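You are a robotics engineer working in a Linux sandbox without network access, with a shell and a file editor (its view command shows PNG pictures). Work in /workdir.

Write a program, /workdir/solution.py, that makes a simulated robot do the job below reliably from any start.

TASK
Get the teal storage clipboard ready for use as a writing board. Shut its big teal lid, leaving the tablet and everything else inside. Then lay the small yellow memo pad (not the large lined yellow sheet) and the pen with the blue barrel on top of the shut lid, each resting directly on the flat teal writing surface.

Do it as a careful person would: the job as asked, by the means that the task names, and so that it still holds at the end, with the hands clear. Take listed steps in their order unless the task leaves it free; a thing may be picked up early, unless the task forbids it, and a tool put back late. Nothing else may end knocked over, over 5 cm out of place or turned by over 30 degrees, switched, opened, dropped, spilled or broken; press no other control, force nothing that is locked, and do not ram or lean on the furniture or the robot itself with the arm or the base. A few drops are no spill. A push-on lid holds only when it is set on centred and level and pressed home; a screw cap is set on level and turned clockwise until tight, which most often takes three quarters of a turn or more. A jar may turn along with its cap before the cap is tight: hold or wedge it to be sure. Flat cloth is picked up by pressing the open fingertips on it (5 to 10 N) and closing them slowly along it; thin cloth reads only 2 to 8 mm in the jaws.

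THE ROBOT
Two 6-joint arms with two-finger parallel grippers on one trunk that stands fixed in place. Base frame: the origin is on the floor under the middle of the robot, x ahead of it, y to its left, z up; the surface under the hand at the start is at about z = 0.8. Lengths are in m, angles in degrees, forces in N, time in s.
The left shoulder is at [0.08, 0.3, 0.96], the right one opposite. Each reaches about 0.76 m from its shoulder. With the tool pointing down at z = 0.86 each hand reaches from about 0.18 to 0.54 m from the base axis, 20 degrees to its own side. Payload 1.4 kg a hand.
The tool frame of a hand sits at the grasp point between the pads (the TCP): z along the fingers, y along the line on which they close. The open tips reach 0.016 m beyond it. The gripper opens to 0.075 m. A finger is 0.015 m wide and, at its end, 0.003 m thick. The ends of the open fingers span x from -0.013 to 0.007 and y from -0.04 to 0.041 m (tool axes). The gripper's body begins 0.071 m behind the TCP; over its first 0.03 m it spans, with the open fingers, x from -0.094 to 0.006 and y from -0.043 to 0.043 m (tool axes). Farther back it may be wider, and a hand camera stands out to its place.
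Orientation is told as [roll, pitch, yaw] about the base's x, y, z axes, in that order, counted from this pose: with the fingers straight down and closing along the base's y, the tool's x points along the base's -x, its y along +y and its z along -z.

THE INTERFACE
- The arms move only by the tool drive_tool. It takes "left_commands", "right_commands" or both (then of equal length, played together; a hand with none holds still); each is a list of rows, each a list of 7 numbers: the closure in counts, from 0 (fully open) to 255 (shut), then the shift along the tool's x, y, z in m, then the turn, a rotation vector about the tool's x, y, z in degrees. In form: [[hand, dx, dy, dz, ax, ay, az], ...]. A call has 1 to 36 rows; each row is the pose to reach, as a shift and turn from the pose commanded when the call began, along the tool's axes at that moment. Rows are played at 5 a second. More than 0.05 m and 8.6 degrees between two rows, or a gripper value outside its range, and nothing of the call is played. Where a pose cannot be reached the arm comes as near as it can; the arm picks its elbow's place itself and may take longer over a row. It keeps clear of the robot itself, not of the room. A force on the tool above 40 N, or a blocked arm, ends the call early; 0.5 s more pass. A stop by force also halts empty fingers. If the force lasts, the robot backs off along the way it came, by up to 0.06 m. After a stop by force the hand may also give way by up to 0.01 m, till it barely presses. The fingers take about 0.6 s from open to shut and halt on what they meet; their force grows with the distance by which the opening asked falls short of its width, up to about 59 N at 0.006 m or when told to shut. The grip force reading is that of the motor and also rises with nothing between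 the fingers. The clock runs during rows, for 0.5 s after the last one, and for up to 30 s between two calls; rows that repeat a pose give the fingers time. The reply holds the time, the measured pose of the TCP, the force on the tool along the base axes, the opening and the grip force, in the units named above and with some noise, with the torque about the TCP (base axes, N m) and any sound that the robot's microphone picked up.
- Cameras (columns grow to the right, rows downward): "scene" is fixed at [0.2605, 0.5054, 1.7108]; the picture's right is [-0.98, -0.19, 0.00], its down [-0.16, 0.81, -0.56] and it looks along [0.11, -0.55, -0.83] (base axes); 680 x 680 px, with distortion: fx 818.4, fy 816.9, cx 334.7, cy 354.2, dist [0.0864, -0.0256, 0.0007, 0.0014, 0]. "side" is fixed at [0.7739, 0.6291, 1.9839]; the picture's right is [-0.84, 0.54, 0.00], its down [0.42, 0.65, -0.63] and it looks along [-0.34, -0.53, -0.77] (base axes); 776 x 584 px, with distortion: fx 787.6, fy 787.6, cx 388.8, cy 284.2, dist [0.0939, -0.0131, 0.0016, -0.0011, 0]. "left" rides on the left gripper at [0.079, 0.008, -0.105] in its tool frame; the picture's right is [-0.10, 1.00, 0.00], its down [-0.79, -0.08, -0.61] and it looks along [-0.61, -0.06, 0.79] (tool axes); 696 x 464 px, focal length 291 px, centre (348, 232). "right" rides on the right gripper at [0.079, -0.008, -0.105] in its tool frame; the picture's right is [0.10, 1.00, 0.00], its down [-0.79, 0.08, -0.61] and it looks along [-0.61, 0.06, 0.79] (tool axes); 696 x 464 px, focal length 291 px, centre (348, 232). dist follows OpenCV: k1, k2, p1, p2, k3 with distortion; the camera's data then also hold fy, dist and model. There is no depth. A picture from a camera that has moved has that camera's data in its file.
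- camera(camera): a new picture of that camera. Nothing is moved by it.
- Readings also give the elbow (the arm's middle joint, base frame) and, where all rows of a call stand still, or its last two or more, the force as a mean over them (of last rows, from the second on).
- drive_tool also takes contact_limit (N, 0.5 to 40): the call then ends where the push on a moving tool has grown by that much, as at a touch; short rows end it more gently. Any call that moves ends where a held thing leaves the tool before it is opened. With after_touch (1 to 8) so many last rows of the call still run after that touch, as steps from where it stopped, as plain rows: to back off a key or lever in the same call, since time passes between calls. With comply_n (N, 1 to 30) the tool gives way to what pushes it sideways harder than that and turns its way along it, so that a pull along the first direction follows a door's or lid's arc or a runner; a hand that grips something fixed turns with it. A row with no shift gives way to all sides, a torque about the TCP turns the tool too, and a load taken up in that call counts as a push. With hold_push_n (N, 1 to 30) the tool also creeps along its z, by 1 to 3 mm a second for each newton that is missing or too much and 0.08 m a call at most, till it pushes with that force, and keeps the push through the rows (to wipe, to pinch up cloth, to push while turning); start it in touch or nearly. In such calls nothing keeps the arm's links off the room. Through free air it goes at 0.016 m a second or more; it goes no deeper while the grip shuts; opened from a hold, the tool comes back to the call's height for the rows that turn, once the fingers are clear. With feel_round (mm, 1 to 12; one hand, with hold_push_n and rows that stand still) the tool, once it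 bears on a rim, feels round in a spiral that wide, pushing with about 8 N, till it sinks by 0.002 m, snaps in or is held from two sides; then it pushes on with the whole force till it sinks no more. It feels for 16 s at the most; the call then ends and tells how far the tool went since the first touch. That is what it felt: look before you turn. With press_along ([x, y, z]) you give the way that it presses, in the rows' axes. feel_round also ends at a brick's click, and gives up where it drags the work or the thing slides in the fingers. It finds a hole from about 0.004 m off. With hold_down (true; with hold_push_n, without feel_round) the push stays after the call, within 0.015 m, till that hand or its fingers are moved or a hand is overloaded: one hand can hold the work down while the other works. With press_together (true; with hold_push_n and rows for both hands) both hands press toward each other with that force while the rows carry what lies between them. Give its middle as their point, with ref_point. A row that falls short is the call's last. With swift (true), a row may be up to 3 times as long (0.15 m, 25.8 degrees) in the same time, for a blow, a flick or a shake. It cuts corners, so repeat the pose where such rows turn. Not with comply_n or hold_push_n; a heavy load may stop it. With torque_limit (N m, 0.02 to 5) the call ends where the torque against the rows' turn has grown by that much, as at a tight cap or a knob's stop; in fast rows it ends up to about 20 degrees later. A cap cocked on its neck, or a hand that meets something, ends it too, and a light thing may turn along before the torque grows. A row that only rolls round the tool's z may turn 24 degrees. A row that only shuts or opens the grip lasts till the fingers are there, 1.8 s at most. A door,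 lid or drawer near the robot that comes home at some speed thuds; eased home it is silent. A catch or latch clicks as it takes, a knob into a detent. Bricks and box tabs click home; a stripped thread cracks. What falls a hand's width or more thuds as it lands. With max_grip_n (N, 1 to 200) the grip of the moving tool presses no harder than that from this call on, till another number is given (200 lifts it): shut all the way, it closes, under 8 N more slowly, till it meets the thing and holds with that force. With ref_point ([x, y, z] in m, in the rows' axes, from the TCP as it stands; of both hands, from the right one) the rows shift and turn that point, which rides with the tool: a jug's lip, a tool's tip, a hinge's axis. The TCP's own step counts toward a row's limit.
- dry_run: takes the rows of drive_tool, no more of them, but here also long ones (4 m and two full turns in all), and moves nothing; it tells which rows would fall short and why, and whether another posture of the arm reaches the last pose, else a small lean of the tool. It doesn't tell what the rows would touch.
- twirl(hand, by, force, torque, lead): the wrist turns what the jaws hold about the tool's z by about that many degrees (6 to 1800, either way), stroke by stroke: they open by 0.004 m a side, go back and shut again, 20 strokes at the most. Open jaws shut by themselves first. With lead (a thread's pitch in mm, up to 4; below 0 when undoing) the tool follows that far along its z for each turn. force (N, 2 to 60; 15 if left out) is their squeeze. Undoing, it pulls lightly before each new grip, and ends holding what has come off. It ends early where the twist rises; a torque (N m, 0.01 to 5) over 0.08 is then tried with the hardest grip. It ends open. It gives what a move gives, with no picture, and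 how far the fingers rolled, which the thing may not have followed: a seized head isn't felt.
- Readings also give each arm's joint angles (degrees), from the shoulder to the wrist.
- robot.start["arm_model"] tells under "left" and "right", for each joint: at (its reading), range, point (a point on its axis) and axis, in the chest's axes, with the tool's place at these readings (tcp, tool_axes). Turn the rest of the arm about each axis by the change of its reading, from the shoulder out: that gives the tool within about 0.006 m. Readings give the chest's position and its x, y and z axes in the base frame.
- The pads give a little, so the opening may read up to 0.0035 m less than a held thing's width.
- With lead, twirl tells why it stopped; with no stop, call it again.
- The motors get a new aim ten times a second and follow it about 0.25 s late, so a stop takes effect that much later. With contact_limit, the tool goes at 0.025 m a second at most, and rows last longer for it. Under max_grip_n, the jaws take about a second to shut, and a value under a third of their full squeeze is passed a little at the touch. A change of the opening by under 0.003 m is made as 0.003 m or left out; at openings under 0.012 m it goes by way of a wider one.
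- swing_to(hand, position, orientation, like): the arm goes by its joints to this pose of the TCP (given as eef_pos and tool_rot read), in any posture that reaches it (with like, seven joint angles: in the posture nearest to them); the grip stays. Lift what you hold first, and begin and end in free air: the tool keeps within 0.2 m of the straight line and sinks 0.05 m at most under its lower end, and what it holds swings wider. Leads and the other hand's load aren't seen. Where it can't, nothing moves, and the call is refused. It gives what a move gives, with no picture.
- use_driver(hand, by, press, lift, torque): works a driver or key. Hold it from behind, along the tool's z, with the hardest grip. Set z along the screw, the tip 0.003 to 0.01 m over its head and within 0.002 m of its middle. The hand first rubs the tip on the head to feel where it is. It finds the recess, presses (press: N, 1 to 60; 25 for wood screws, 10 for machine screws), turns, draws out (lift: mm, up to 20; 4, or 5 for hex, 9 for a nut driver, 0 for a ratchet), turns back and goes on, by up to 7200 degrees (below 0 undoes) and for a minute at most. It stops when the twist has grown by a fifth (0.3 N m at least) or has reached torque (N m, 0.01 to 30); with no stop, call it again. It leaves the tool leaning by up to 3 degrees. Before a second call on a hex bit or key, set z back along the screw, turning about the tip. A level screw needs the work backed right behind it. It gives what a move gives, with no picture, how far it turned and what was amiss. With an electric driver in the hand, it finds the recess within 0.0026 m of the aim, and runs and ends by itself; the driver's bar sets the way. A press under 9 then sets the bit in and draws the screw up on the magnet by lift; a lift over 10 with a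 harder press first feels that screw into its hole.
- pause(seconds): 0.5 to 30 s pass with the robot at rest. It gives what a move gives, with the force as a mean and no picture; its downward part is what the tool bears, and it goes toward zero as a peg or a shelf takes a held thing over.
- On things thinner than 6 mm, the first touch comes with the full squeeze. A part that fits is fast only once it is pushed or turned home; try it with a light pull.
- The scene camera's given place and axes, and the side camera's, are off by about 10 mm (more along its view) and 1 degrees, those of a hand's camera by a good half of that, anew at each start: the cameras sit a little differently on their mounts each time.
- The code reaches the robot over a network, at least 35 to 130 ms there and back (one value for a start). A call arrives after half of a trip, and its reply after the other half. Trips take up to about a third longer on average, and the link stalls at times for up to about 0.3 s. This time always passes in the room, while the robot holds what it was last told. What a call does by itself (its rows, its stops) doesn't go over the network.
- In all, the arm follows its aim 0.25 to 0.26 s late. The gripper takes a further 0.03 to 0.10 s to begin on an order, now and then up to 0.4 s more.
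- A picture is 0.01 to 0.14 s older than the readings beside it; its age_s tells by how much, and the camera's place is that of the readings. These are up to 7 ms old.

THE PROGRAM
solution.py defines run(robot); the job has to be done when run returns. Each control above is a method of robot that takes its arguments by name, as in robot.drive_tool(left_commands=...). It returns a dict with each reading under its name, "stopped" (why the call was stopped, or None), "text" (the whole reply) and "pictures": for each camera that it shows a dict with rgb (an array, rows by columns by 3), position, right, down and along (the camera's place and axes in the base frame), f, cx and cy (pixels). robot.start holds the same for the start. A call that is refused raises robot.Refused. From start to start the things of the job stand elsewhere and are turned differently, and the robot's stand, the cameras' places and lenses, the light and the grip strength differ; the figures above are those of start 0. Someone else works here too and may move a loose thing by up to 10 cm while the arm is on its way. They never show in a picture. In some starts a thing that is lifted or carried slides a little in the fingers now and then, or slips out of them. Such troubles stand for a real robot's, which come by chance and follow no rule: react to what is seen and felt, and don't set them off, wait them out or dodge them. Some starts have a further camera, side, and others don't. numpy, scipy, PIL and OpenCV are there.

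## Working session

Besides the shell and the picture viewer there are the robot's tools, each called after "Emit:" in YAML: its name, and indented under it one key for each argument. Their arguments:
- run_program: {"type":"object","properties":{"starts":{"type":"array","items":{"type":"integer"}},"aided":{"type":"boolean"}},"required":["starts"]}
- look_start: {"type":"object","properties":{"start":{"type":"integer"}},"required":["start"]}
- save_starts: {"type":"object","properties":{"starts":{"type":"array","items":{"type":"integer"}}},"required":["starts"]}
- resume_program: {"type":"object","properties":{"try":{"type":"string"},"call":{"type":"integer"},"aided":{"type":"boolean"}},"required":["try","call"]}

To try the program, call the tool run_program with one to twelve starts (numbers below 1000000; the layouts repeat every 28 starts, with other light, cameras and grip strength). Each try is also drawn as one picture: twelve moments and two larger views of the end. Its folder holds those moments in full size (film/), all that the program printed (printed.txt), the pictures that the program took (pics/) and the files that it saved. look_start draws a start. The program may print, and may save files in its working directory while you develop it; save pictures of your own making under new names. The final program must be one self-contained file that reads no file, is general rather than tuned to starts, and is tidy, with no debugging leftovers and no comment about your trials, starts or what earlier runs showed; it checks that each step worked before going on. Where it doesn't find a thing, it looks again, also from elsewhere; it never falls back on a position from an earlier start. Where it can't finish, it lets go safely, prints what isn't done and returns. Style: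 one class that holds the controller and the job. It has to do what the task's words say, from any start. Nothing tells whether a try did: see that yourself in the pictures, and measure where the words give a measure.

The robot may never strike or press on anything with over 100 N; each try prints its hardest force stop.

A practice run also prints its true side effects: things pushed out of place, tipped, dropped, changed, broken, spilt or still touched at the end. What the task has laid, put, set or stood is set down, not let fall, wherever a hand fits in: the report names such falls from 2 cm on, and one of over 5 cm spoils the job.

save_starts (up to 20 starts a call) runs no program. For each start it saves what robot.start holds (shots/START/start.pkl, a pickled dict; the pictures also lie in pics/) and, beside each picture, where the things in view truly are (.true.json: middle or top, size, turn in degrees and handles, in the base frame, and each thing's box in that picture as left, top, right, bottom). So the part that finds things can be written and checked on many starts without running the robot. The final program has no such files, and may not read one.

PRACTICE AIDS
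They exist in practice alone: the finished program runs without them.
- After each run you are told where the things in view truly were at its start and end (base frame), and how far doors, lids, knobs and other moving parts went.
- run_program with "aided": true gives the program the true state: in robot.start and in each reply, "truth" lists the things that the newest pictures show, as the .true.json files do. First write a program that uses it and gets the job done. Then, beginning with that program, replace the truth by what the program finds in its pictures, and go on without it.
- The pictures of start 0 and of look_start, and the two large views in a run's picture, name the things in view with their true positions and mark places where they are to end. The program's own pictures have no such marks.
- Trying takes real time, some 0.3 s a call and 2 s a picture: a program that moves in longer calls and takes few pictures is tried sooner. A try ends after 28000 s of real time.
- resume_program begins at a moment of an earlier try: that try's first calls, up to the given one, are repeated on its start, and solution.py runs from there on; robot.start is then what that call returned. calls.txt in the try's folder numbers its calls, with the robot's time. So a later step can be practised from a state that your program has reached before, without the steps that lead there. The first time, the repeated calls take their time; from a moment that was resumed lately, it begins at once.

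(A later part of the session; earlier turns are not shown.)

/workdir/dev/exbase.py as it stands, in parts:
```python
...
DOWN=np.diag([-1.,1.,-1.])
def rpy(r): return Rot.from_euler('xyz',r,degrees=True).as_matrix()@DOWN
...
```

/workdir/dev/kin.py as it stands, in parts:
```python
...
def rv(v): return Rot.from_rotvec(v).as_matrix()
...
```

```bash
cd /workdir; head -36 runs/003_start8/printed.txt | cut -c1-330; python3 - <<'E'
import pickle,cv2,numpy as np,sys
L=pickle.load(open('runs/003_start6/log.pkl','rb'))
ims=[cv2.resize(d['pictures']['right']['rgb'][:,:,::-1],(348,232),interpolation=cv2.INTER_AREA) for d in L if d['tag'].startswith('cam')][:25]
cv2.imwrite('dev/m0.png',np.vstack([np.hstack(ims[i:i+5]) for i in range(0,25,5)]))
E
```

```text
p right t 1.8 n 6 cmd [ 0.493 -0.312  0.954] err [ 3.2 -0.3  4.1] [-0.1 -1.8 -0.1] F [-6.8, 0.7, -2.5] gap 0.075 None 1.4s
p right t 3.5 n 5 cmd [ 0.533 -0.362  0.954] err [23.9 -1.7  3.9] [-1.  -6.8 -0.2] F [-8.0, 1.1, -3.4] gap 0.075 None 1.1s
p right t 5.1 n 5 cmd [ 0.593 -0.362  0.954] err [ -0.5  -0.3 -12.1] [-0.   1.8  0.2] F [8.9, -0.2, 0.1] gap 0.075 None 1.2s
p right t 7.0 n 6 cmd [ 0.593 -0.342  0.864] err [ 2.4 -1.6  7.3] [ 0.1 -1.   0.3] F [-1.9, -0.1, 1.7] gap 0.075 None 1.3s
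p right t 8.0 n 4 cmd [ 0.643 -0.342  0.884] err [-15.1   0.8  -3.2] [-0.2  0.8  0.2] F [-3.1, 0.1, 0.3] gap 0.075 None 0.8s
     ["right hand out of reach, approached as far as the arm can: row 2 (row 2: the arm can't take that pose from this posture; short by 0.021 m and 1.0 degrees)"]
p right t 10.3 n 8 cmd [ 0.493 -0.322  0.884] err [-20.   -2.2  -5.4] [0.2 2.1 0.2] F [6.5, -1.5, 0.0] gap 0.075 None 1.6s
p right t 12.5 n 8 cmd [ 0.473 -0.322  0.884] err [-20.5  -0.2  -7.2] [0.3 2.5 0.6] F [5.6, -0.1, 0.6] gap 0.075 None 1.5s
p right t 15.0 n 9 cmd [ 0.473 -0.322  0.884] err [-19.9  -1.3  -7.3] [0.3 2.4 0.5] F [4.2, -1.0, 0.0] gap 0.075 None 1.6s
p right t 17.4 n 9 cmd [ 0.473 -0.342  0.884] err [-19.4  -1.9  -0.8] [-0.1  0.8 -0.2] F [-5.0, 0.2, -0.4] gap 0.075 None 1.6s
p right t 19.7 n 8 cmd [ 0.493 -0.322  0.884] err [-20.   -2.2  -1.1] [-0.1  1.  -0.5] F [-4.9, -0.8, -0.7] gap 0.075 None 1.4s
p right t 22.1 n 9 cmd [ 0.473 -0.342  0.904] err [-20.3  -3.7  -8.7] [-0.1  2.3 -0.4] F [5.3, 0.0, 0.8] gap 0.075 None 1.6s
p right t 24.4 n 8 cmd [ 0.473 -0.362  0.904] err [-20.    0.   -7.9] [ 0.1  2.2 -0.2] F [1.6, 0.1, -1.0] gap 0.075 None 1.6s
p right t 26.6 n 8 cmd [ 0.473 -0.342  0.904] err [-18.3  -3.   -0.3] [-0.   1.   0.3] F [-3.5, 0.3, -0.7] gap 0.075 None 1.5s
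p right t 29.1 n 9 cmd [ 0.493 -0.322  0.884] err [-19.4   0.2  -0.1] [-0.   1.1  0.6] F [-6.8, -0.1, -0.4] gap 0.075 None 1.7s
p right t 30.9 n 6 cmd [ 0.393 -0.322  0.884] err [-20.9  -0.3  -3.5] [-0.   2.4  0.1] F [4.8, 0.1, -0.1] gap 0.075 None 1.3s
p right t 32.4 n 4 cmd [ 0.353 -0.322  0.924] err [-15.5   0.   -2.4] [0.  1.7 0. ] F [3.5, 0.0, -0.1] gap 0.075 None 1.0s
p right t 34.4 n 7 cmd [ 0.473 -0.322  0.904] err [-16.6  -0.6  -0.7] [-0.3  0.8  0. ] F [-5.1, 1.9, -0.5] gap 0.075 None 2.5s
p right t 36.6 n 8 cmd [ 0.473 -0.342  0.904] err [-19.4  -1.9  -6.2] [ 0.5  1.9 -0. ] F [-2.4, 0.0, -0.4] gap 0.075 None 1.5s
p right t 38.7 n 7 cmd [ 0.473 -0.322  0.904] err [-19.8  -1.4  -7.2] [-0.1  2.4 -0. ] F [4.6, 0.8, -0.3] gap 0.075 None 1.5s
p right t 40.5 n 6 cmd [ 0.473 -0.337  0.854] err [-20.3   1.6   0.3] [ 0.1  0.6 -0.1] F [-4.3, 0.8, 0.0] gap 0.075 None 1.3s
pre right t 41.6 n 2 cmd [ 0.473 -0.347  0.844] err [-18.5   2.1   2. ] [ 0.1  0.5 -0.1] F [0.8, 0.4, 0.7] gap 0.075 None 0.8s
z right t 42.8 n 3 cmd [ 0.473 -0.347  0.828] err [-19.4   1.8   1.2] [ 0.1  0.6 -0.1] F [0.2, -0.7, 0.6] gap 0.075 None 1.0s
z right t 44.0 n 3 cmd [ 0.473 -0.347  0.822] err [-18.9   1.4   2.8] [ 0.1  0.5 -0.1] F [-0.2, 1.0, 1.9] gap 0.075 None 0.8s
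z right t 45.2 n 3 cmd [ 0.473 -0.347  0.818] err [-18.8   1.6   2.4] [ 0.1  0.5 -0.1] F [-0.8, 0.8, 1.6] gap 0.075 None 0.7s
z right t 46.4 n 3 cmd [ 0.473 -0.347  0.814] err [-20.1   1.3   1.3] [ 0.1  0.7 -0. ] F [-1.7, 1.0, 0.9] gap 0.075 None 0.8s
z right t 47.6 n 3 cmd [ 0.473 -0.347  0.81 ] err [-19.8   1.    4.8] [ 0.1  0.6 -0.1] F [-0.9, 0.9, 3.9] gap 0.075 None 0.8s
z right t 48.9 n 3 cmd [ 0.473 -0.347  0.806] err [-19.4   0.8   8.2] [ 0.2  0.4 -0. ] F [4.2, -0.5, 6.1] gap 0.075 None 0.8s
z right t 50.0 n 3 cmd [ 0.473 -0.347  0.802] err [-19.3   0.7  11.7] [ 0.2  0.4 -0. ] F [1.4, -0.5, 5.8] gap 0.075 None 0.8s
z right t 51.3 n 3 cmd [ 0.473 -0.347  0.798] err [-19.    0.7  15.5] [ 0.2  0.4 -0. ] F [1.4, -0.2, 8.1] gap 0.075 None 0.9s
z right t 52.5 n 3 cmd [ 0.473 -0.347  0.794] err [-18.9   0.5  19.2] [ 0.2  0.4 -0. ] F [3.2, 0.6, 9.6] gap 0.075 None 0.9s
up right t 53.6 n 2 cmd [ 0.473 -0.347  0.844] err [-25.5   0.1 -13.5] [ 0.5  2.7 -0.1] F [-0.1, 0.9, -3.8] gap 0.075 None 0.8s
pre right t 55.0 n 2 cmd [ 0.473 -0.347  0.844] err [-22.3  -1.1  -9.9] [ 0.2  2.2 -0.1] F [3.4, -1.2, -0.7] gap 0.0 None 1.3s
z right t 56.2 n 3 cmd [ 0.473 -0.347  0.828] err [-21.6  -1.5  -3.3] [ 0.1  1.5 -0.1] F [2.5, -0.7, 0.3] gap 0.0 None 0.8s
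z right t 57.4 n 3 cmd [ 0.473 -0.347  0.822] err [-20.9  -1.2  -1.5] [ 0.1  1.1 -0.1] F [2.3, -0.1, 1.3] gap 0.0 None 0.8s
z right t 58.6 n 3 cmd [ 0.473 -0.347  0.818] err [-19.9  -1.1   1.5] [ 0.   0.8 -0.1] F [-1.6, 0.3, 0.8] gap 0.0 None 0.8s
```

View /workdir/dev/m0.png

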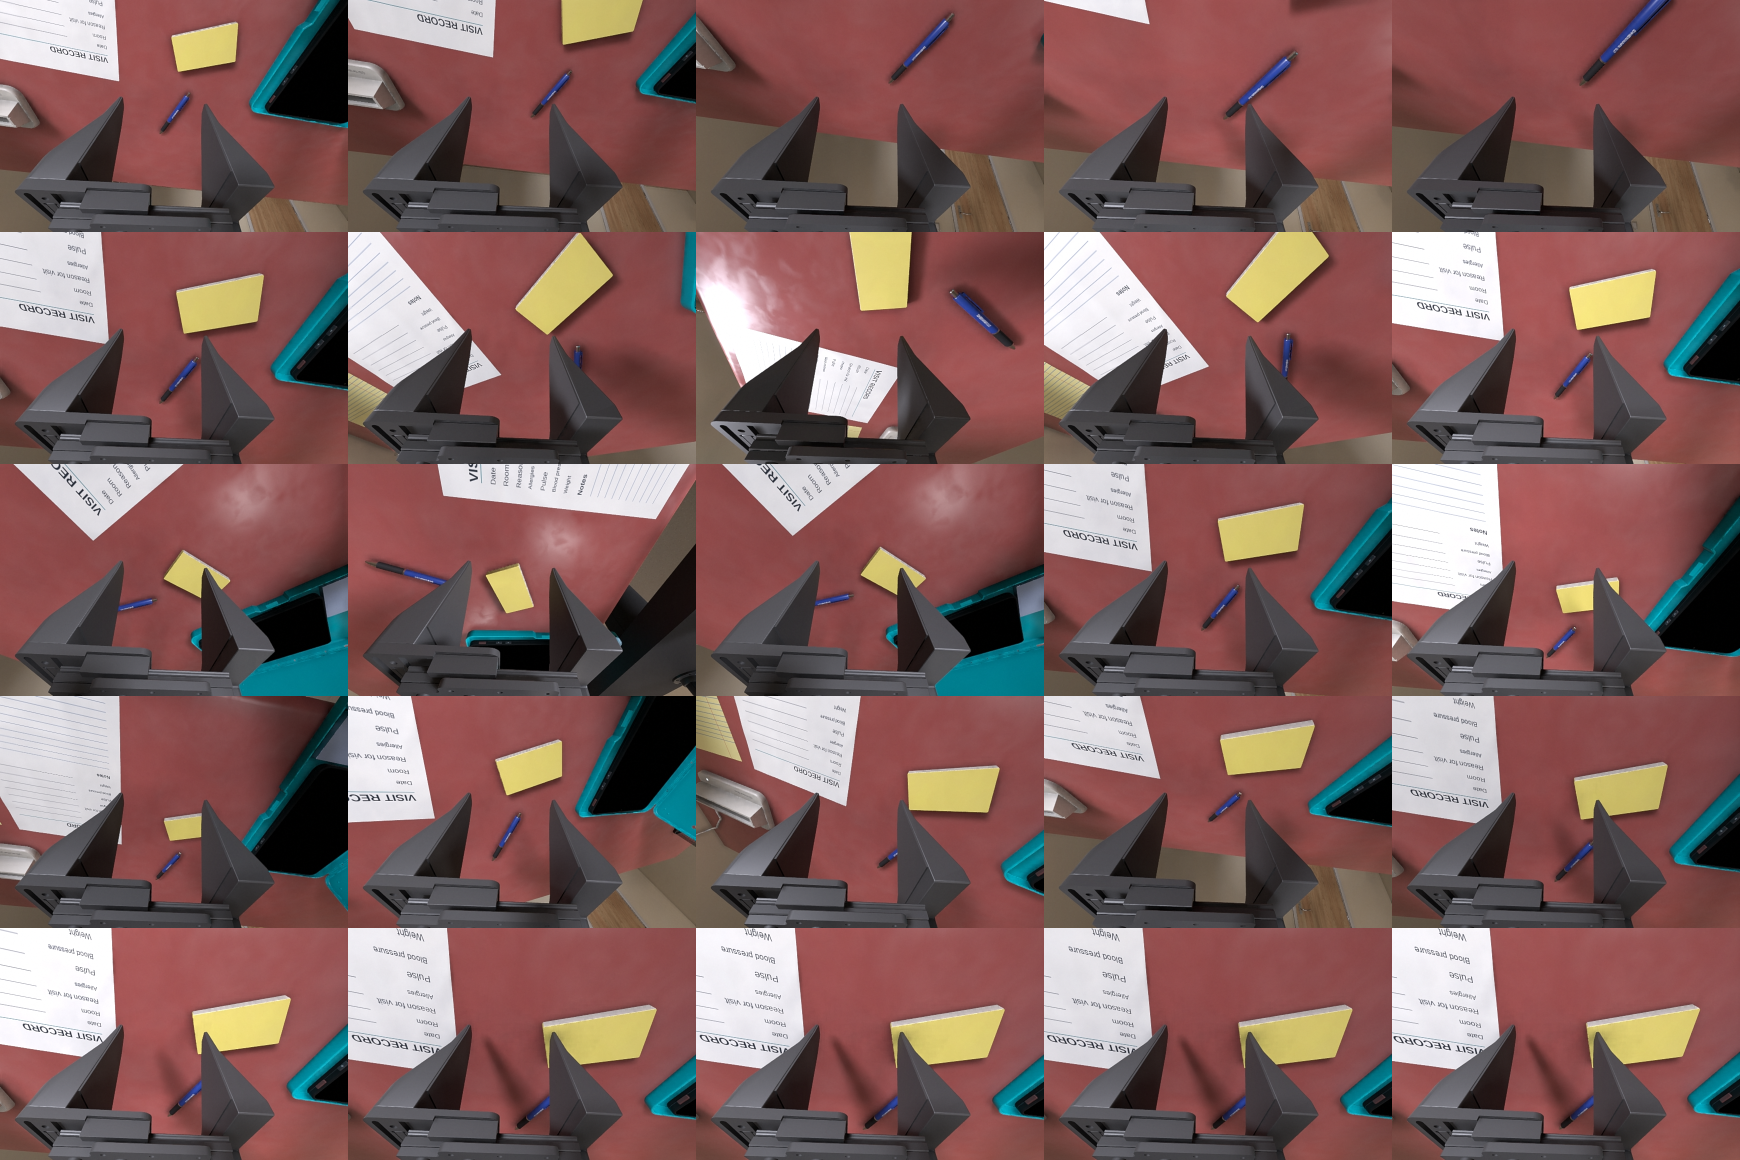

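```bash
cd /workdir; cat > dev/truepose.py <<'E'
import pickle,cv2,numpy as np,sys
sys.path.insert(0,'dev')
from kin import *
from scipy.ndimage import map_coordinates
np.set_printoptions(precision=1,suppress=True,linewidth=200)
def proj(P,C,o,p):
    c=(P-o)@C.T; return p['f']*c[:,:2]/np.maximum(c[:,2:],1e-3)+[p['cx'],p['cy']]
def rect(t):
    a=np.radians(t['yaw']);u=np.array([np.cos(a),np.sin(a),0]);v=np.array([-u[1],u[0],0]);c=np.array(t['centre']);c[2]=t['foot_top_z'][1]
    return np.array([c+u*i*t['size'][0]/2+v*j*t['size'][1]/2 for i,j in[(1,1),(-1,1),(-1,-1),(1,-1)]])
def fit(p,polys):
    im=cv2.GaussianBlur(p['rgb'].astype(np.float32),(0,0),.7); r,g,b=im.transpose(2,0,1)
    red=((r-g)>.2*r)&((r-b)>.12*r)
    yel=(np.minimum(r,g)-b)>.2*g
    white=(~red)&(~yel)&(g>110)
    C0=np.array([p['right'],p['down'],p['along']]);C0=Rot.from_matrix(C0).as_matrix();o0=np.array(p['position']);x=np.zeros(6)
    for W in(30,15,6,4):
        C=C0@rv(x[:3]).T;o=o0+x[3:];obs=[]
        for kind,Q in polys:
            for i in range(4):
                a,e=Q[i],Q[(i+1)%4];n=int(np.linalg.norm(e-a)/.003)
                P=a+(e-a)*np.linspace(.06,.94,n)[:,None];out=np.cross(e-a,[0,0,1]);out/=np.linalg.norm(out)
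                U=proj(P,C,o,p);T=proj(P+(e-a)*.01,C,o,p)-U;N=np.c_[T[:,1],-T[:,0]];N/=np.linalg.norm(N,axis=1)[:,None]
                N*=np.sign(((proj(P+out*.001,C,o,p)-U)*N).sum(1))[:,None]
                s=np.arange(-W-4,W+4.1,.5)
                for Pk,u,nn in zip(P,U,N):
                    if not(8<u[0]<688 and 8<u[1]<456): continue
                    xy=(u+s[:,None]*nn).T[::-1]
                    ins=map_coordinates((yel if kind=='pad' else white).astype(np.uint8),xy,order=0)>0
                    ou=map_coordinates(((red|white) if kind=='pad' else red).astype(np.uint8),xy,order=0)>0
                    pr=map_coordinates(g-b if kind=='pad' else g,xy,order=1,mode='nearest')
                    d=np.zeros(len(s));d[1:-1]=pr[:-2]-pr[2:];ok=np.zeros(len(s),bool);ok[7:-7]=ins[:-14]&ou[14:]
                    if not ok.any():continue
                    k=np.argmax(d*ok)
                    if d[k]<8 or not ok[k]: continue
                    w=np.maximum(d[k-3:k+4],0);obs.append((Pk,u+nn*(s[k-3:k+4]@w/w.sum()),nn))
        if len(obs)<30: return None
        P,U,N=map(np.array,zip(*obs))
        res=least_squares(lambda x:np.r_[((proj(P,C0@rv(x[:3]).T,o0+x[3:],p)-U)*N).sum(1),x[:3]/.1,x[3:]/.02],x,loss='soft_l1',f_scale=.7 if W<10 else 2)
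        x=res.x
    cov=np.linalg.inv(res.jac.T@res.jac)
    return C0@rv(x[:3]).T,o0+x[3:],np.sqrt(np.mean(res.fun**2)),len(obs),np.sqrt(np.diag(cov)),x
if __name__=='__main__':
  out={}
  for run in sys.argv[1:]:
    L=pickle.load(open(run+'/log.pkl','rb'));th={};print(run);out[run]=[]
    for d in L:
        for t in d.get('truth',[]):
            if t['name']=='visit form' or(t['name']=='memo pad' and t['centre'][2]<.806): th[t['name']]=t
        if 'pictures' not in d: continue
        p=d['pictures']['right'];r=d.get('readings',d)
        f=fit(p,[('form',np.array(th['visit form']['corners'])),('pad',rect(th['memo pad']))])
        if f is None or f[4][3:].max()>.002: continue
        C,o,rms,n,sd,x=f
        C0=np.array([p['right'],p['down'],p['along']])
        tip=np.array(r['right_eef_pos']);tt=o+C.T@C0@(tip-p['position'])
        if len(out[run])<22: print(d['tag'][4:].ljust(5),np.delete(r['right_joint angles'],2).round(0).astype(int),'rot w',np.degrees(x[:3]),'cam',np.degrees(C0@x[:3]),'pos w',x[3:]*1000,'cam',C0@x[3:]*1000,'tcp',(tt-tip)*1000,'rms %.2f'%rms)
        out[run].append(dict(C=C,o=o,C0=C0,o0=p['position'],r=r,tag=d['tag'],sd=sd))
  pickle.dump(out,open('dev/poses.pkl','wb'))
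E
python3 dev/truepose.py runs/003_start0 runs/003_start6 runs/003_start8 runs/003_start9 > dev/o.txt; awk '/^runs/{n=0} {n++; if(n<=19) print}' dev/o.txt | head -58
```

```text
runs/003_start0
t     [ 0 27 93 60 90  0] rot w [-0.   2.8 -3.3] cam [ 2.7 -1.8  2.7] pos w [10.5 10.2  1.3] cam [9.2 9.7 6.1] tcp [ 5.7  5.8 -2.5] rms 0.34
p     [-3 30 71 73 90 -3] rot w [ 1.1  2.1 -2.5] cam [ 2.  -0.7  2.7] pos w [8.  8.4 0.5] cam [7.6 6.8 5.6] tcp [ 4.7  6.6 -2.6] rms 0.41
p     [-10  37  60  73  89  -9] rot w [ 2.   1.7 -2.3] cam [ 1.6 -0.3  3.1] pos w [ 6.2  7.6 -0.6] cam [7.  4.3 5.4] tcp [ 3.8  6.8 -3.2] rms 0.86
p     [-5 38 77 66 90 -5] rot w [-0.5  3.4 -3.5] cam [ 3.4 -2.2  2.7] pos w [11.  13.   2.6] cam [11.9 11.3  5.4] tcp [ 5.   7.5 -1.9] rms 0.66
p     [-9 32 87 62 90 30] rot w [ 1.   1.5 -2.6] cam [ 1.8 -1.6  2.1] pos w [11.1  5.3 -0.2] cam [10.6  4.9  3.9] tcp [ 6.3  4.3 -2.6] rms 0.28
p     [-12  26  95  59  90  72] rot w [ 1.3 -1.7 -0.3] cam [1.  1.4 1.4] pos w [ 1.4 -4.1 -2.7] cam [0.6 1.7 4.8] tcp [ 4.3 -1.7 -4. ] rms 1.48
p     [-12  31  86  62  90  28] rot w [ 1.2  1.3 -2.9] cam [ 1.7 -1.6  2.4] pos w [11.4  4.4  0.5] cam [10.1  5.7  3.9] tcp [ 6.8  3.3 -1.9] rms 0.34
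p     [-5 37 78 66 90 -4] rot w [-0.3  3.1 -3.5] cam [ 3.1 -2.3  2.7] pos w [10.6 12.7  2.6] cam [11.7 10.8  5.1] tcp [ 5.1  7.2 -1.6] rms 0.58
p     [ -5  23  94  63  90 -89] rot w [ 2.   1.6 -2.7] cam [-2.  -0.4  3.1] pos w [-8.8 -1.1 -7.8] cam [ 8.7 -5.6  5.6] tcp [-7.8  2.6 -4.9] rms 1.62
p     [-4 36 78 66 90 -5] rot w [-0.3  2.9 -3.2] cam [ 3.  -2.   2.5] pos w [ 9.8 14.1  2.6] cam [13.  10.4  4.9] tcp [ 4.7  9.2 -1.4] rms 0.54
p     [ -6  16 109  56  90  -6] rot w [ 0.9  2.8 -2.9] cam [ 2.7 -0.8  3. ] pos w [12.3  9.7  3.4] cam [ 8.5 12.6  5.3] tcp [ 7.5  7.6 -0.2] rms 1.08
p     [ -7   5 112  63  90  -7] rot w [ 1.6  1.7 -2.7] cam [ 1.5 -0.2  3.2] pos w [6.7 7.  2.1] cam [6.3 7.  2.8] tcp [3.9 6.3 0. ] rms 0.94
p     [-13  35  78  71  71 -13] rot w [-1.1  6.6 -3.2] cam [ 5.2 -3.7  3.7] pos w [22.1 18.6 14.2] cam [20.  23.4  9.2] tcp [12.8 12.4  4.7] rms 1.01
p     [  0  32  83  65 110   0] rot w [ 1.1  0.9 -2.6] cam [ 1.6 -0.3  2.5] pos w [ 5.9  4.5 -3.9] cam [4.9 3.9 5.6] tcp [ 3.1  3.  -5.6] rms 0.63
p     [ -6  10 113  33  88  -5] rot w [ 1.   3.6 -2.8] cam [ 3.6 -1.7  2.5] pos w [10.9 13.8  2.2] cam [12.6  8.   9.4] tcp [ 7.   9.4 -4.9] rms 1.14
p     [-7 34 89 56 90 -7] rot w [-0.4  4.2 -3.4] cam [ 4.2 -2.1  2.6] pos w [12.5 15.2  6. ] cam [14.  14.6  3.9] tcp [5.  9.9 0.4] rms 1.24
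pre   [-8 35 89 55 90 -8] rot w [-0.2  4.5 -3.3] cam [ 4.5 -1.9  2.7] pos w [12.5 14.7  7.1] cam [13.5 15.2  3. ] tcp [4.5 9.9 1.2] rms 1.60
z     [-8 38 91 50 90 -8] rot w [-0.2  4.3 -3.4] cam [ 4.3 -1.9  2.8] pos w [10.4 13.5  7. ] cam [12.4 13.4  1.8] tcp [2.7 8.6 1.2] rms 1.80
runs/003_start6
t     [ 0 27 93 60 90  0] rot w [-1.3  1.1  3.7] cam [ 1.3  1.3 -3.7] pos w [ 4.3  7.6 -3.3] cam [7.1 2.  5.8] tcp [ 1.5 10.2 -5.1] rms 0.22
p     [ 0 38 58 78 90  0] rot w [-1.6  1.3  3.4] cam [ 1.4  1.2 -3.5] pos w [ 3.9  7.9 -3.1] cam [7.4 1.3 5.4] tcp [ 1.  10.1 -5.4] rms 0.25
p     [-1 46 64 71 90 -1] rot w [-1.2  1.1  3.5] cam [ 1.2  1.2 -3.4] pos w [ 4.1  7.2 -4.2] cam [6.7 1.3 6.3] tcp [ 1.5  9.7 -5.8] rms 0.27
p     [-4 38 76 66 90 35] rot w [-1.3  1.4  3.7] cam [ 0.5  0.7 -4.1] pos w [ 5.9  7.  -5.9] cam [ 9.1 -2.7  5.3] tcp [ 5.9  8.9 -6.6] rms 0.33
p     [-7 32 86 62 90 77] rot w [-1.3  1.5  3.8] cam [-1.   0.9 -4.1] pos w [ 5.   3.9 -8.4] cam [ 5.8 -7.3  4.9] tcp [ 7.5  2.6 -7. ] rms 0.30
p     [-7 37 76 66 90 33] rot w [-1.3  1.5  3.5] cam [ 0.4  0.6 -4. ] pos w [ 6.7  6.6 -5.3] cam [ 9.3 -1.9  5.2] tcp [ 6.8  8.3 -5.9] rms 0.26
p     [-1 44 64 71 90 -1] rot w [-1.3  1.2  3.4] cam [ 1.3  1.1 -3.4] pos w [ 3.6  7.4 -3.6] cam [7.  1.1 5.4] tcp [ 0.9  9.6 -5.4] rms 0.27
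p     [  0  36  75  69  90 -44] rot w [-1.5  1.5  3.3] cam [ 2.2  2.1 -2.5] pos w [ 0.8  8.7 -1.1] cam [5.  5.  5.3] tcp [-5.6  8.5 -4. ] rms 0.51
p     [  0  30  84  66  90 -85] rot w [-1.7  1.   3.5] cam [ 1.7  2.9 -2.2] pos w [-3.5  9.2 -1.8] cam [3.4 6.2 7.1] tcp [-10.2   5.7  -3.9] rms 0.87
p     [  0  35  75  69  90 -45] rot w [-1.6  1.3  3.4] cam [ 2.1  2.1 -2.6] pos w [ 0.6  9.3 -0.9] cam [5.4 5.5 5.4] tcp [-5.6  9.1 -3.8] rms 0.48
p     [-1 44 64 71 90 -1] rot w [-1.4  1.2  3.8] cam [ 1.3  1.3 -3.7] pos w [ 4.2  9.3 -3.3] cam [8.8 2.  5.8] tcp [ 1.3 12.  -5.2] rms 0.27
p     [ -1  22 100  58  90  -1] rot w [-1.2  1.2  3.9] cam [ 1.4  1.5 -3.8] pos w [ 4.5  7.5 -3.4] cam [7.  2.1 5.9] tcp [ 1.5 10.4 -5.3] rms 0.19
p     [ -1  12 105  63  90  -1] rot w [-1.3  1.1  3.8] cam [ 1.2  1.4 -3.7] pos w [ 3.7  7.3 -2.6] cam [6.9 1.9 4.7] tcp [ 1.1 10.  -4.2] rms 0.32
p     [-8 41 68 74 70 -9] rot w [-1.4  0.4  3.5] cam [ 1.7  1.  -3.3] pos w [ 5.1 11.1 -1.6] cam [9.3 1.6 7.9] tcp [ 1.6 13.5 -3.3] rms 0.28
p     [  4  40  70  71 109   4] rot w [-1.4  2.2  3.3] cam [ 1.1  1.3 -3.9] pos w [ 5.   5.8 -4.2] cam [6.3 3.3 5.1] tcp [ 2.6  7.9 -6.6] rms 0.32
p     [ -1  16 105  35  90  -1] rot w [-2.4  1.5  2.9] cam [ 1.6  1.5 -3.4] pos w [ 4.3  8.2 -3.7] cam [ 8.  -0.6  6. ] tcp [ 2.1 11.2 -7.1] rms 0.25
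p     [-2 40 78 61 90 -2] rot w [-1.3  1.2  3.7] cam [ 1.3  1.4 -3.6] pos w [ 4.3  9.6 -3.2] cam [9.2 2.1 5.8] tcp [ 1.5 12.3 -5.1] rms 0.27
pre   [-4 41 78 60 90 -4] rot w [-1.3  1.3  3.6] cam [ 1.5  1.4 -3.6] pos w [ 4.1  9.9 -2.5] cam [9.5 2.4 5.1] tcp [ 1.  12.6 -4.5] rms 0.25
runs/003_start8
t     [ 0 27 93 60 90  0] rot w [-1.1  6.3 -5.9] cam [ 6.5 -4.   4.3] pos w [13.5  2.2  3.4] cam [ 0.7 12.8  5.8] tcp [ 1.8 -7.7 -5. ] rms 0.63
p     [-2 45 47 82 90 -1] rot w [ 0.4  5.6 -4.6] cam [ 5.6 -2.5  3.9] pos w [-1.1  1.8 -1.7] cam [ 1.9 -1.8  0.6] tcp [-10.4  -4.5 -10.2] rms 0.31
p     [-3 48 61 74 90 -3] rot w [ 0.   5.5 -5. ] cam [ 5.4 -2.5  4.5] pos w [ 3.3 -1.5  0.3] cam [-1.9  2.7  1.5] tcp [-6.9 -7.6 -6.5] rms 0.46
p     [-7 41 73 68 90 33] rot w [ 0.1  5.1 -5.1] cam [ 4.4 -5.1  2.5] pos w [ 7.1  1.7 -0.8] cam [5.4 3.6 3.5] tcp [-6.8 -3.  -5.8] rms 0.46
p     [-10  34  84  64  90  75] rot w [ 0.4  4.4 -4.9] cam [ 1.4 -6.3  1.3] pos w [ 6.8  2.4 -7.2] cam [ 7.4 -5.   4.9] tcp [-8.   2.7 -8.1] rms 0.22
p     [-10  40  74  68  90  31] rot w [ 0.6  5.  -5.3] cam [ 4.5 -5.1  2.8] pos w [7.6 1.4 0. ] cam [5.5 4.4 3.2] tcp [-6.2 -2.9 -5.5] rms 0.51
p     [-3 46 62 72 90 -2] rot w [ 0.   5.4 -5.2] cam [ 5.4 -2.7  4.4] pos w [ 3.7 -1.7  1.1] cam [-2.   3.5  1.3] tcp [-6.3 -8.2 -5.8] rms 0.51
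p     [ -2  38  73  71  90 -46] rot w [-1.1  6.5 -5.5] cam [4.8 0.2 7.1] pos w [ 9.9 -4.   0.5] cam [-10.1   3.1   1.3] tcp [  3.  -10.1  -5.5] rms 0.50
p     [ -3  32  83  68  90 -87] rot w [-0.3  4.8 -5. ] cam [0.  0.7 6.9] pos w [  6.4  -6.2 -10.8] cam [ -6.7 -11.4   4.5] tcp [  4.6  -6.1 -10.7] rms 0.31
p     [ -2  37  73  71  90 -47] rot w [-0.8  6.1 -5.4] cam [4.4 0.1 6.9] pos w [ 9.1 -4.7  0.3] cam [-10.1   1.9   0.9] tcp [  3.1 -10.4  -5.4] rms 0.37
p     [-3 46 62 73 90 -3] rot w [-0.   5.3 -4.7] cam [ 5.3 -2.4  4.2] pos w [ 3.  -0.2  0.9] cam [-0.5  2.9  1. ] tcp [-6.7 -6.3 -5.8] rms 0.46
p     [-4 24 98 60 90 -4] rot w [-7.1  2.1 -3.7] cam [ 2.8 -7.7 -0.9] pos w [ 17.2  17.3 -15.6] cam [15.4  6.3 23.7] tcp [ 13.1  -1.1 -18.3] rms 1.11
p     [ -4  14 103  65  90  -4] rot w [-2.   3.8 -2.1] cam [ 4.  -2.5  0.8] pos w [18.8 -3.6 -9.9] cam [-5.4  9.  18.8] tcp [ 11.7 -10.  -14.9] rms 1.88
p     [-10  44  64  77  71 -11] rot w [ 0.2  7.6 -4.6] cam [ 5.6 -3.6  5.9] pos w [6.6 4.9 3. ] cam [5.  6.4 3.3] tcp [-3.7 -0.6 -6.6] rms 0.55
p     [  2  42  69  72 109   2] rot w [-0.4  3.6 -5.2] cam [ 5.2 -2.   3.1] pos w [ 8.2 -6.2  2. ] cam [-7.4  5.9  4.5] tcp [ -1.4 -13.4  -2.4] rms 0.51
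p     [ -4  18 103  36  89  -3] rot w [ 1.7  6.6 -5.4] cam [ 6.7 -3.3  4.5] pos w [10.2  1.1 -2.5] cam [ 0.2  3.  10.1] tcp [  2.1  -7.1 -15.1] rms 0.76
p     [-5 42 76 62 90 -5] rot w [ 0.4  5.4 -5.2] cam [ 5.3 -2.4  4.7] pos w [ 8.4 -1.7  2. ] cam [-2.5  7.8  3.3] tcp [-1.3 -7.7 -4.8] rms 0.50
pre   [-6 43 76 61 90 -6] rot w [ 0.7  5.4 -5.1] cam [ 5.3 -2.1  4.8] pos w [ 8.3 -1.7  1.8] cam [-2.5  7.6  3.4] tcp [-1.4 -7.1 -5. ] rms 0.62
runs/003_start9
```

```bash
cd /workdir; sed -i 's/return C0@rv(x\[:3\]).T,o0+x\[3:\],np.sqrt(np.mean(res.fun\*\*2)),len(obs),np.sqrt(np.diag(cov)),x/fit.obs=(P,U,N)\n    &/' dev/truepose.py; cat > dev/ba.py <<'E'
from truepose import *
MOUNT=np.array([.0793,-.0080,-.1052]);MR=Rot.from_matrix([[.0975,.9952,0],[-.787,.0773,-.6122],[-.6093,.0597,.7907]]).as_matrix()
for run in sys.argv[1:]:
    L=pickle.load(open(run+'/log.pkl','rb'));th={};V=[];arm=Arm(L[0],'right');pad0=None;E=[];F=[]
    for d in L:
        for t in d.get('truth',[]):
            if t['name']=='visit form' or(t['name']=='memo pad' and t['centre'][2]<.806): th[t['name']]=t
        if 'pictures' not in d or d['tag'] in('cam z','cam touch'): continue
        if d['tag']=='cam pre' and d['readings']['right_finger_gap']<.01: continue
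        p=d['pictures']['right'];r=d.get('readings',d)
        pad0=pad0 or th['memo pad']['centre']
        polys=[('form',np.array(th['visit form']['corners']))]+([('pad',rect(th['memo pad']))] if th['memo pad']['centre']==pad0 else [])
        q=np.array(r['right_joint angles']);pf,Rf=arm.fk(q);Rr=rpy(r['right_tool_rot'])
        F.append(np.r_[(pf-r['right_eef_pos'])*1000,Rot.from_matrix(Rf@Rr.T).as_rotvec(degrees=True)])
        C0=Rot.from_matrix([p['right'],p['down'],p['along']]).as_matrix()
        E.append(np.r_[Rr.T@(p['position']-r['right_eef_pos'])*1000,Rot.from_matrix(MR.T@C0@Rr).as_rotvec(degrees=True)])
        f=fit(p,polys)
        if f is None or f[2]>2: continue
        V.append((q,p,C0,fit.obs))
    np.set_printoptions(precision=2)
    print(run,'fk-read',np.mean(F,0),np.std(F,0),'\n mount',np.mean(E,0),np.std(E,0))
    pc=np.array(pad0)
    def cam(x,q,p,C0):
        p0,R0=arm.fk(q);p1,R1=arm.fk(q+np.insert(x[:6],2,0))
        Rt=C0.T@MR;pt=p['position']-Rt@MOUNT
        Rt=R1@R0.T@Rt;pt=pt+p1-p0
        return MR@rv(np.radians(x[6:9])).T@Rt.T,pt+Rt@(MOUNT+x[9:12]/1000)
    def res(x,per=False):
        out=[]
        for q,p,C0,(P,U,N) in V:
            C,o=cam(x,q,p,C0);P=P.copy();k=P[:,2]>.805
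            P[k]=pc+((P[k]-pc)@rv([0,0,np.radians(x[15])]).T)*[1+x[16]/100,1+x[16]/100,1]+x[12:15]/1000
            out.append(((proj(P,C,o,p)-U)*N).sum(1)+np.where(k,x[17],x[18]))
        if per: return np.array([np.median(np.abs(o)) for o in out])
        return np.r_[np.concatenate(out),x[:6]/3,x[6:9]/.2,x[9:12]/5,x[12:]]
    r=least_squares(res,np.zeros(19),loss='soft_l1',f_scale=.7);x=r.x
    print(' joints',x[:6],'mrot',x[6:9],'mpos',x[9:12],'pad',x[12:]);print(' ',res(x,True))
    for P in[(.4,-.3,.885),(.3,-.2,.82),(.5,-.35,.82),(.38,0,.84)]:
        q,_=arm.ik(np.array(P),DOWN);print('   tcp err',P,(arm.fk(q+np.insert(x[:6],2,0))[0]-arm.fk(q)[0])*1000)
    pickle.dump(x,open(run+'/ba.pkl','wb'))
E
cd /workdir; PYTHONPATH=dev python3 dev/ba.py runs/003_start0 runs/003_start6 runs/003_start8 runs/003_start9
```

```text
Traceback (most recent call last):
  File "/workdir/dev/ba.py", line 1, in <module>
    from truepose import *
  File "/workdir/dev/truepose.py", line 1, in <module>
    import pickle,cv2,numpy as np,sys
ModuleNotFoundError: No module named 'cv2'
```

```bash
cd /workdir; python3 dev/ba.py runs/003_start0 runs/003_start6 runs/003_start8 runs/003_start9
```

```text
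runs/003_start0 fk-read [ 0.12  0.01 -0.21  0.    0.03  0.03] [0.21 0.22 0.2  0.03 0.06 0.05] 
 mount [  79.52   -8.67 -105.26   -0.     -0.02    0.01] [0.15 0.13 0.18 0.04 0.03 0.03]
 joints [ 0.07 -0.49  0.24  0.92 -0.59  2.06] mrot [-0.22 -0.37 -0.02] mpos [0.26 4.13 4.59] pad [-3.55  3.31 -5.33  1.13  2.17  1.81  2.22]
  [1.82 0.58 1.8  2.13 1.93 1.29 0.82 1.06 1.16 1.38 1.15 0.97 0.87 1.   0.55 0.64 0.96 1.   2.48 0.8  1.1 ]
   tcp err (0.4, -0.3, 0.885) [-4.48  3.71  2.64]
   tcp err (0.3, -0.2, 0.82) [-4.71  2.07  2.22]
   tcp err (0.5, -0.35, 0.82) [-3.58  4.23  3.45]
   tcp err (0.38, 0, 0.84) [-4.55  0.73  3.53]
runs/003_start6 fk-read [ 0.08  0.06  0.23  0.01 -0.01  0.01] [0.18 0.22 0.27 0.04 0.06 0.03] 
 mount [  79.58   -8.71 -105.23    0.03   -0.08    0.09] [0.18 0.18 0.23 0.05 0.03 0.04]
 joints [ 1.14 -1.05  1.27  0.04  1.19 -2.94] mrot [0.13 0.22 0.01] mpos [-0.67 11.63  2.51] pad [-3.55  4.11 -0.85  0.35  3.58 -0.1   0.88]
  [0.25 0.47 0.9  0.52 0.77 0.62 0.82 0.88 1.18 0.51 0.41 1.14 0.76 0.44 0.66 1.12 1.11 0.67 0.5 ]
   tcp err (0.4, -0.3, 0.885) [-5.59  0.93  1.51]
   tcp err (0.3, -0.2, 0.82) [-6.65 -2.97  0.59]
   tcp err (0.5, -0.35, 0.82) [-3.31  3.38  3.38]
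   tcp err (0.38, 0, 0.84) [-7.01 -1.46  2.38]
runs/003_start8 fk-read [-0.1   0.2  -0.   -0.    0.    0.01] [0.23 0.27 0.22 0.05 0.08 0.06] 
 mount [  79.59   -8.66 -105.23    0.02    0.01    0.04] [0.13 0.16 0.16 0.03 0.03 0.03]
 joints [ 0.67  2.96 -6.4   7.07  0.96  5.26] mrot [-0.78  1.29  0.04] mpos [  1.   -12.6   12.08] pad [-2.26  3.36 -0.25  0.54  5.91 -2.19  1.76]
  [1.97 3.64 0.54 0.83 2.65 1.31 0.7  2.93 1.02 2.01 1.66 1.74 3.46 0.79 0.37 5.92 0.83 0.66]
   tcp err (0.4, -0.3, 0.885) [ 0.66  5.22 11.32]
   tcp err (0.3, -0.2, 0.82) [ 5.98  6.42 10.68]
   tcp err (0.5, -0.35, 0.82) [-4.95  6.89  6.77]
   tcp err (0.38, 0, 0.84) [-4.95  2.77  6.19]
runs/003_start9 fk-read [-0.09 -0.14  0.1   0.   -0.01  0.  ] [0.21 0.24 0.25 0.04 0.06 0.05] 
 mount [  79.57   -8.71 -105.2    -0.04    0.01   -0.02] [0.14 0.17 0.17 0.03 0.03 0.03]
 joints [ 0.23 -0.44  0.4   1.05  0.15  1.08] mrot [ 0.43  0.02 -0.06] mpos [-3.76  5.43 -1.66] pad [-4.93  2.57  2.82  0.57  1.47 -0.17  1.64]
  [0.59 0.45 0.55 1.36 0.8  0.86 0.43 1.07 0.75 0.92 0.59 1.29 0.65 0.33 0.79 0.84 2.38 0.94 0.7 ]
   tcp err (0.4, -0.3, 0.885) [-5.97  1.76  1.89]
   tcp err (0.3, -0.2, 0.82) [-5.96 -0.64  1.46]
   tcp err (0.5, -0.35, 0.82) [-5.14  2.72  2.66]
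   tcp err (0.38, 0, 0.84) [-5.16 -1.7   2.27]
```

```bash
cd /workdir; cat > dev/ba2.py <<'E'
from truepose import *
import os
MOUNT=np.array([.07955,-.0087,-.1052]);MR=Rot.from_matrix([[.0975,.9952,0],[-.787,.0773,-.6122],[-.6093,.0597,.7907]]).as_matrix()
np.set_printoptions(precision=2)
def load(run):
    L=pickle.load(open(run+'/log.pkl','rb'));th={};V=[];arm=Arm(L[0],'right');pad0=None
    for d in L:
        for t in d.get('truth',[]):
            if t['name']=='visit form' or(t['name']=='memo pad' and t['centre'][2]<.806): th[t['name']]=t
        if 'pictures' not in d or d['tag'] in('cam z','cam touch'): continue
        if d['tag']=='cam pre' and d['readings']['right_finger_gap']<.01: continue
        p=d['pictures']['right'];r=d.get('readings',d)
        pad0=pad0 or th['memo pad']['centre']
        polys=[('form',np.array(th['visit form']['corners']))]+([('pad',rect(th['memo pad']))] if th['memo pad']['centre']==pad0 else [])
        q=np.array(r['right_joint angles'])
        C0=Rot.from_matrix([p['right'],p['down'],p['along']]).as_matrix()
        f=fit(p,polys)
        if f is None or f[2]>2: continue
        Rt=C0.T@MR;pt=p['position']-Rt@MOUNT
        J=arm.fk(q,True)[2];J.pop(2)
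        V.append((q,{k:p[k] for k in('f','cx','cy')},pt,Rt,np.array([a for o,a in J]),np.array([np.cross(a,pt-o) for o,a in J]),fit.obs,r))
    return V,np.array(pad0),np.array(th['visit form']['centre'])
SZ=dict(jr=(6,3),jp=(6,1),w=(3,3),d=(3,5),mr=(3,.7),mp=(3,5),form=(5,2),pad=(2,1),bias=(2,1),f=(1,2),c=(2,5),k=(1,5),wl=(9,1),dl=(9,2))
def solve(V,pc,fc,keys):
    def un(x):
        o={k:np.zeros(n) for k,(n,s) in SZ.items()};i=0
        for k in keys: o[k]=x[i:i+SZ[k][0]];i+=SZ[k][0]
        return o
    sd=np.concatenate([[SZ[k][1]]*SZ[k][0] for k in keys])
    def res(x,per=False):
        m=un(x);out=[];Rm=MR@rv(np.radians(m['mr'])).T;Rf=rv([0,0,np.radians(m['form'][2])]).T
        for q,p,pt,Rt,A,B,(P,U,N),r in V:
            dp=(pt-[.42,-.3,.87])/.1
            R=rv(np.radians(m['jr']@A+m['jp']@A+m['w']+m['wl'].reshape(3,3)@dp))@Rt;t=pt+np.radians(m['jp'])@B+(m['d']+m['dl'].reshape(3,3)@dp)/1000
            C,o=Rm@R.T,t+R@(MOUNT+m['mp']/1000)
            P=P.copy();k=P[:,2]>.805
            P[k]=pc+(P[k]-pc)*[1+m['pad'][0]/100,1+m['pad'][0]/100,1]+[0,0,m['pad'][1]/1000]
            P[~k]=fc+((P[~k]-fc)@Rf)*[1+m['form'][3]/100,1+m['form'][4]/100,1]+np.r_[m['form'][:2],0]/1000
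            c=(P-o)@C.T;n=c[:,:2]/c[:,2:];n=n*(1+m['k']/100*(n*n).sum(1))[:,None]
            u=n*p['f']*(1+m['f']/100)+[p['cx'],p['cy']]+m['c']-.5
            out.append(((u-U)*N).sum(1)+np.where(k,*m['bias']))
        if per: return np.array([np.median(np.abs(o)) for o in out])
        return np.r_[np.concatenate(out),x/sd*2]
    r=least_squares(res,np.zeros(len(sd)),loss='soft_l1',f_scale=.7,max_nfev=40)
    m=un(r.x);print('  cost %.0f med %.2f max %.2f'%(r.cost,np.median(res(r.x,True)),res(r.x,True).max()),*[f'{k}={m[k].round(1)}' for k in keys])
    return m
if __name__=='__main__':
  for run in sys.argv[1:]:
    if not os.path.exists(run+'/V.pkl'): pickle.dump(load(run),open(run+'/V.pkl','wb'))
    D=pickle.load(open(run+'/V.pkl','rb'));print(run)
    b=['mr','mp','form','pad','bias']
    for keys in(['jp'],['jr','d'],['w','d'],['jr','d','f','c','k'],['jp','f','c','k']): solve(*D,keys+b)
E
python3 dev/ba2.py runs/003_start0 runs/003_start6 > dev/o1.txt & python3 dev/ba2.py runs/003_start8 runs/003_start9 > dev/o2.txt; wait; cat dev/o1.txt dev/o2.txt | tr -s ' '
```

```text
runs/003_start0
 cost 3063 med 0.97 max 3.27 jp=[-0.9 -1. 0.7 0.4 -1.1 2.4] mr=[0.4 0.3 0.3] mp=[-2.1 6.4 4.4] form=[-3.1 -4.9 -0.9 3.9 4.5] pad=[ 3.4 -6.3] bias=[ 1.7 -2.4]
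 cost 3023 med 1.05 max 3.97 jr=[ 0.5 0.7 0.7 0.7 -0.7 3. ] d=[ 1.8 -2.2 2.9] mr=[ 0.3 -0.6 -0. ] mp=[2.1 8. 5.2] form=[ 0.7 -5.3 0.3 2.4 3.8] pad=[ 0.4 -5.6] bias=[ 2.5 -1.3]
 cost 3210 med 1.10 max 4.48 w=[0.7 1.6 0.2] d=[ 1.3 -1.5 5.1] mr=[ 0.2 -0.3 2.7] mp=[ 1.2 10.9 6.7] form=[ 1. -5.8 0.3 2.8 4.5] pad=[ 1.2 -5.7] bias=[ 2.2 -1.6]
 cost 2956 med 0.94 max 3.97 jr=[ 0.3 0.7 0.7 0.7 -0.5 3.2] d=[ 1.6 -2.1 3.4] f=[2.1] c=[-2.7 -1.7] k=[0.5] mr=[ 0.5 -0.5 -0. ] mp=[5.5 6.3 2.4] form=[-0.1 -5.1 0.3 2.2 3.1] pad=[ 1.8 -5.6] bias=[ 2. -0.6]
 cost 2969 med 0.96 max 3.10 jp=[-0.9 -1. 0.6 0.6 -1. 2.7] f=[1.7] c=[-0.4 -4.9] k=[0.1] mr=[0.3 0.9 0. ] mp=[0.8 5.3 2.8] form=[-3.4 -4.2 -0.9 3.4 2.9] pad=[ 5. -5.6] bias=[ 1. -1.1]
runs/003_start6
 cost 1522 med 0.60 max 2.77 jp=[ 0.7 -0.9 0.8 0. 1.5 -1.9] mr=[ 0.2 0.6 -0.8] mp=[-2.3 9.6 2.9] form=[ 1. -5.5 -0.1 1.5 2.5] pad=[ 3.5 -1. ] bias=[-0.2 -0.5]
 cost 1599 med 0.62 max 2.02 jr=[ 1.7 0.3 0.3 0.3 2.3 -1.5] d=[-1. 3.9 0.4] mr=[-0.2 0.6 -0.1] mp=[-2.3 6.6 3.9] form=[-1.9 -3. -0.3 0.6 1.1] pad=[ 3.6 -2.7] bias=[-1. 0.8]
 cost 1696 med 0.67 max 4.11 w=[-2.3 0.8 2.5] d=[-1.4 4.1 1.1] mr=[-0.1 0.8 -0.8] mp=[-3. 5.9 3.8] form=[-0.7 -4.3 -0.1 1.2 2.7] pad=[ 3.6 -2.5] bias=[-1. -0.1]
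 cost 1557 med 0.57 max 2.26 jr=[ 1.4 0.3 0.3 0.3 2.2 -1.8] d=[-1.1 3.6 0. ] f=[-0.3] c=[ 1.1 -4. ] k=[-0.2] mr=[-0.2 1.1 -0.1] mp=[-2.5 7.4 5.1] form=[-2. -3.2 -0.4 0.8 1.5] pad=[ 3.8 -2.4] bias=[-1.1 0.5]
 cost 1435 med 0.75 max 1.63 jp=[ 0.5 -1.7 2. -0.9 1.2 -2.7] f=[-3.5] c=[ 0.5 -7.3] k=[0.1] mr=[ 0.3 1.9 -0.1] mp=[-5.7 11.9 8.4] form=[ 1.1 -7.2 -0.5 1.7 3.2] pad=[ 3.4 -0.6] bias=[ 0.4 -0.3]
runs/003_start8
 cost 4802 med 1.41 max 3.77 jp=[-0.6 1.8 -5.4 6.9 0.1 6. ] mr=[-0.3 1.3 -0.1] mp=[ 2.7 -13.1 10.5] form=[-8.4 -8.1 -1.5 4.7 2.8] pad=[10.4 -0.2] bias=[-2.2 -1.5]
 cost 4481 med 1.18 max 4.37 jr=[ 2.2 1.7 1.7 1.7 -0. 3.2] d=[ 0.8 -7.7 15.9] mr=[-0. 0.5 4.9] mp=[13.1 -0.2 8.4] form=[ -7.7 -19.2 -0.7 6.7 3.5] pad=[10.8 -0.8] bias=[-0.5 2.1]
 cost 4488 med 1.26 max 4.88 w=[0.3 4.5 2.5] d=[ 0.8 -6.9 21. ] mr=[0. 1.1 8.3] mp=[11.8 4.6 12.9] form=[ -7.7 -19.3 -0.6 7.1 3.9] pad=[11.7 -1.7] bias=[-1.1 1.9]
 cost 3960 med 0.78 max 3.00 jr=[2. 1.9 1.9 1.9 0.5 8.1] d=[ 2.1 -6.5 14. ] f=[-6.5] c=[-6.9 0.1] k=[-1.1] mr=[-0.1 0.9 0.1] mp=[ 2. -12.9 18.9] form=[-12.1 -21.4 -0.8 7. 6.4] pad=[ 8.5 -2.6] bias=[-0.1 2.7]
 cost 4740 med 1.33 max 3.50 jp=[-0.6 1.6 -5.1 6.7 0.1 6.6] f=[0.9] c=[-3.5 0.9] k=[-1.] mr=[-0.3 1. -0.3] mp=[ 3.8 -16.3 10.3] form=[-10.7 -7.2 -1.7 4.1 0.7] pad=[10.5 -0.7] bias=[-2.1 0.5]
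runs/003_start9
 cost 2077 med 0.82 max 5.48 jp=[-0.3 -0.5 0.3 0.8 0.1 2.4] mr=[ 0.8 0.8 -0.9] mp=[-6.9 4.4 -1.4] form=[-0.9 -4.6 -0.4 3.5 4.1] pad=[ 3.6 -0.4] bias=[-0.6 -2.2]
 cost 1903 med 0.70 max 4.20 jr=[1. 0.8 0.8 0.8 0.5 2.5] d=[ 0.9 -1.1 1.5] mr=[ 0.7 -0.1 -0.2] mp=[-2.3 6.4 -0.7] form=[ 0.6 -4.4 0.1 1.9 2.6] pad=[3.2 0.4] bias=[-0.9 -0.3]
 cost 2115 med 0.72 max 5.81 w=[-0.4 1.8 1.1] d=[ 0.3 -0.7 4.1] mr=[0.7 0.3 2.4] mp=[-3.5 9.8 0.5] form=[ 1.3 -5.8 0.2 2.8 4.2] pad=[3.1 0.8] bias=[-0.8 -1.2]
 cost 1795 med 0.65 max 3.76 jr=[1. 0.8 0.8 0.8 0.4 2.6] d=[ 1.2 -1.1 1.2] f=[-0.8] c=[-2.9 -8.4] k=[-0.1] mr=[ 1. 0.9 -0.1] mp=[-2.4 5.7 1.7] form=[ 0.3 -4.6 0.1 1.7 2. ] pad=[1.5 2.4] bias=[-0.4 1.2]
 cost 2009 med 0.73 max 4.54 jp=[-0.4 -0.8 0.7 0.4 -0. 1.9] f=[-1.8] c=[-0.2 -8.2] k=[-0.3] mr=[ 0.9 2.1 -0.3] mp=[-8.7 5.6 2.6] form=[-1.4 -5. -0.6 3.6 3.8] pad=[3.1 0.7] bias=[-0.3 -1.2]
```

```bash
cd /workdir; python3 - <<'E'
import pickle,cv2,numpy as np,sys
out=[]
for run,idx in [('003_start0',[7,11,13,20]),('003_start6',[7,11,16,21]),('003_start8',[7,11,16,21])]:
    L=[d for d in pickle.load(open(f'runs/{run}/log.pkl','rb')) if d['tag'].startswith('cam')]
    row=[]
    for i in idx:
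        im=L[i]['pictures']['right']['rgb'];r,g,b=im.astype(float).transpose(2,0,1)
        m=((np.minimum(r,g)-b)>.3*g)&(g>100);m[:,:250]=0
        ys,xs=np.nonzero(m);cx=int(np.clip(np.median(xs),120,575));cy=int(np.clip(np.median(ys),80,384))
        row.append(cv2.resize(im[cy-80:cy+80,cx-120:cx+120,::-1],None,fx=1.6,fy=1.6,interpolation=cv2.INTER_CUBIC))
    out.append(np.hstack(row))
cv2.imwrite('dev/m0.png',np.vstack(out))
E
```

```text
(no output)
```

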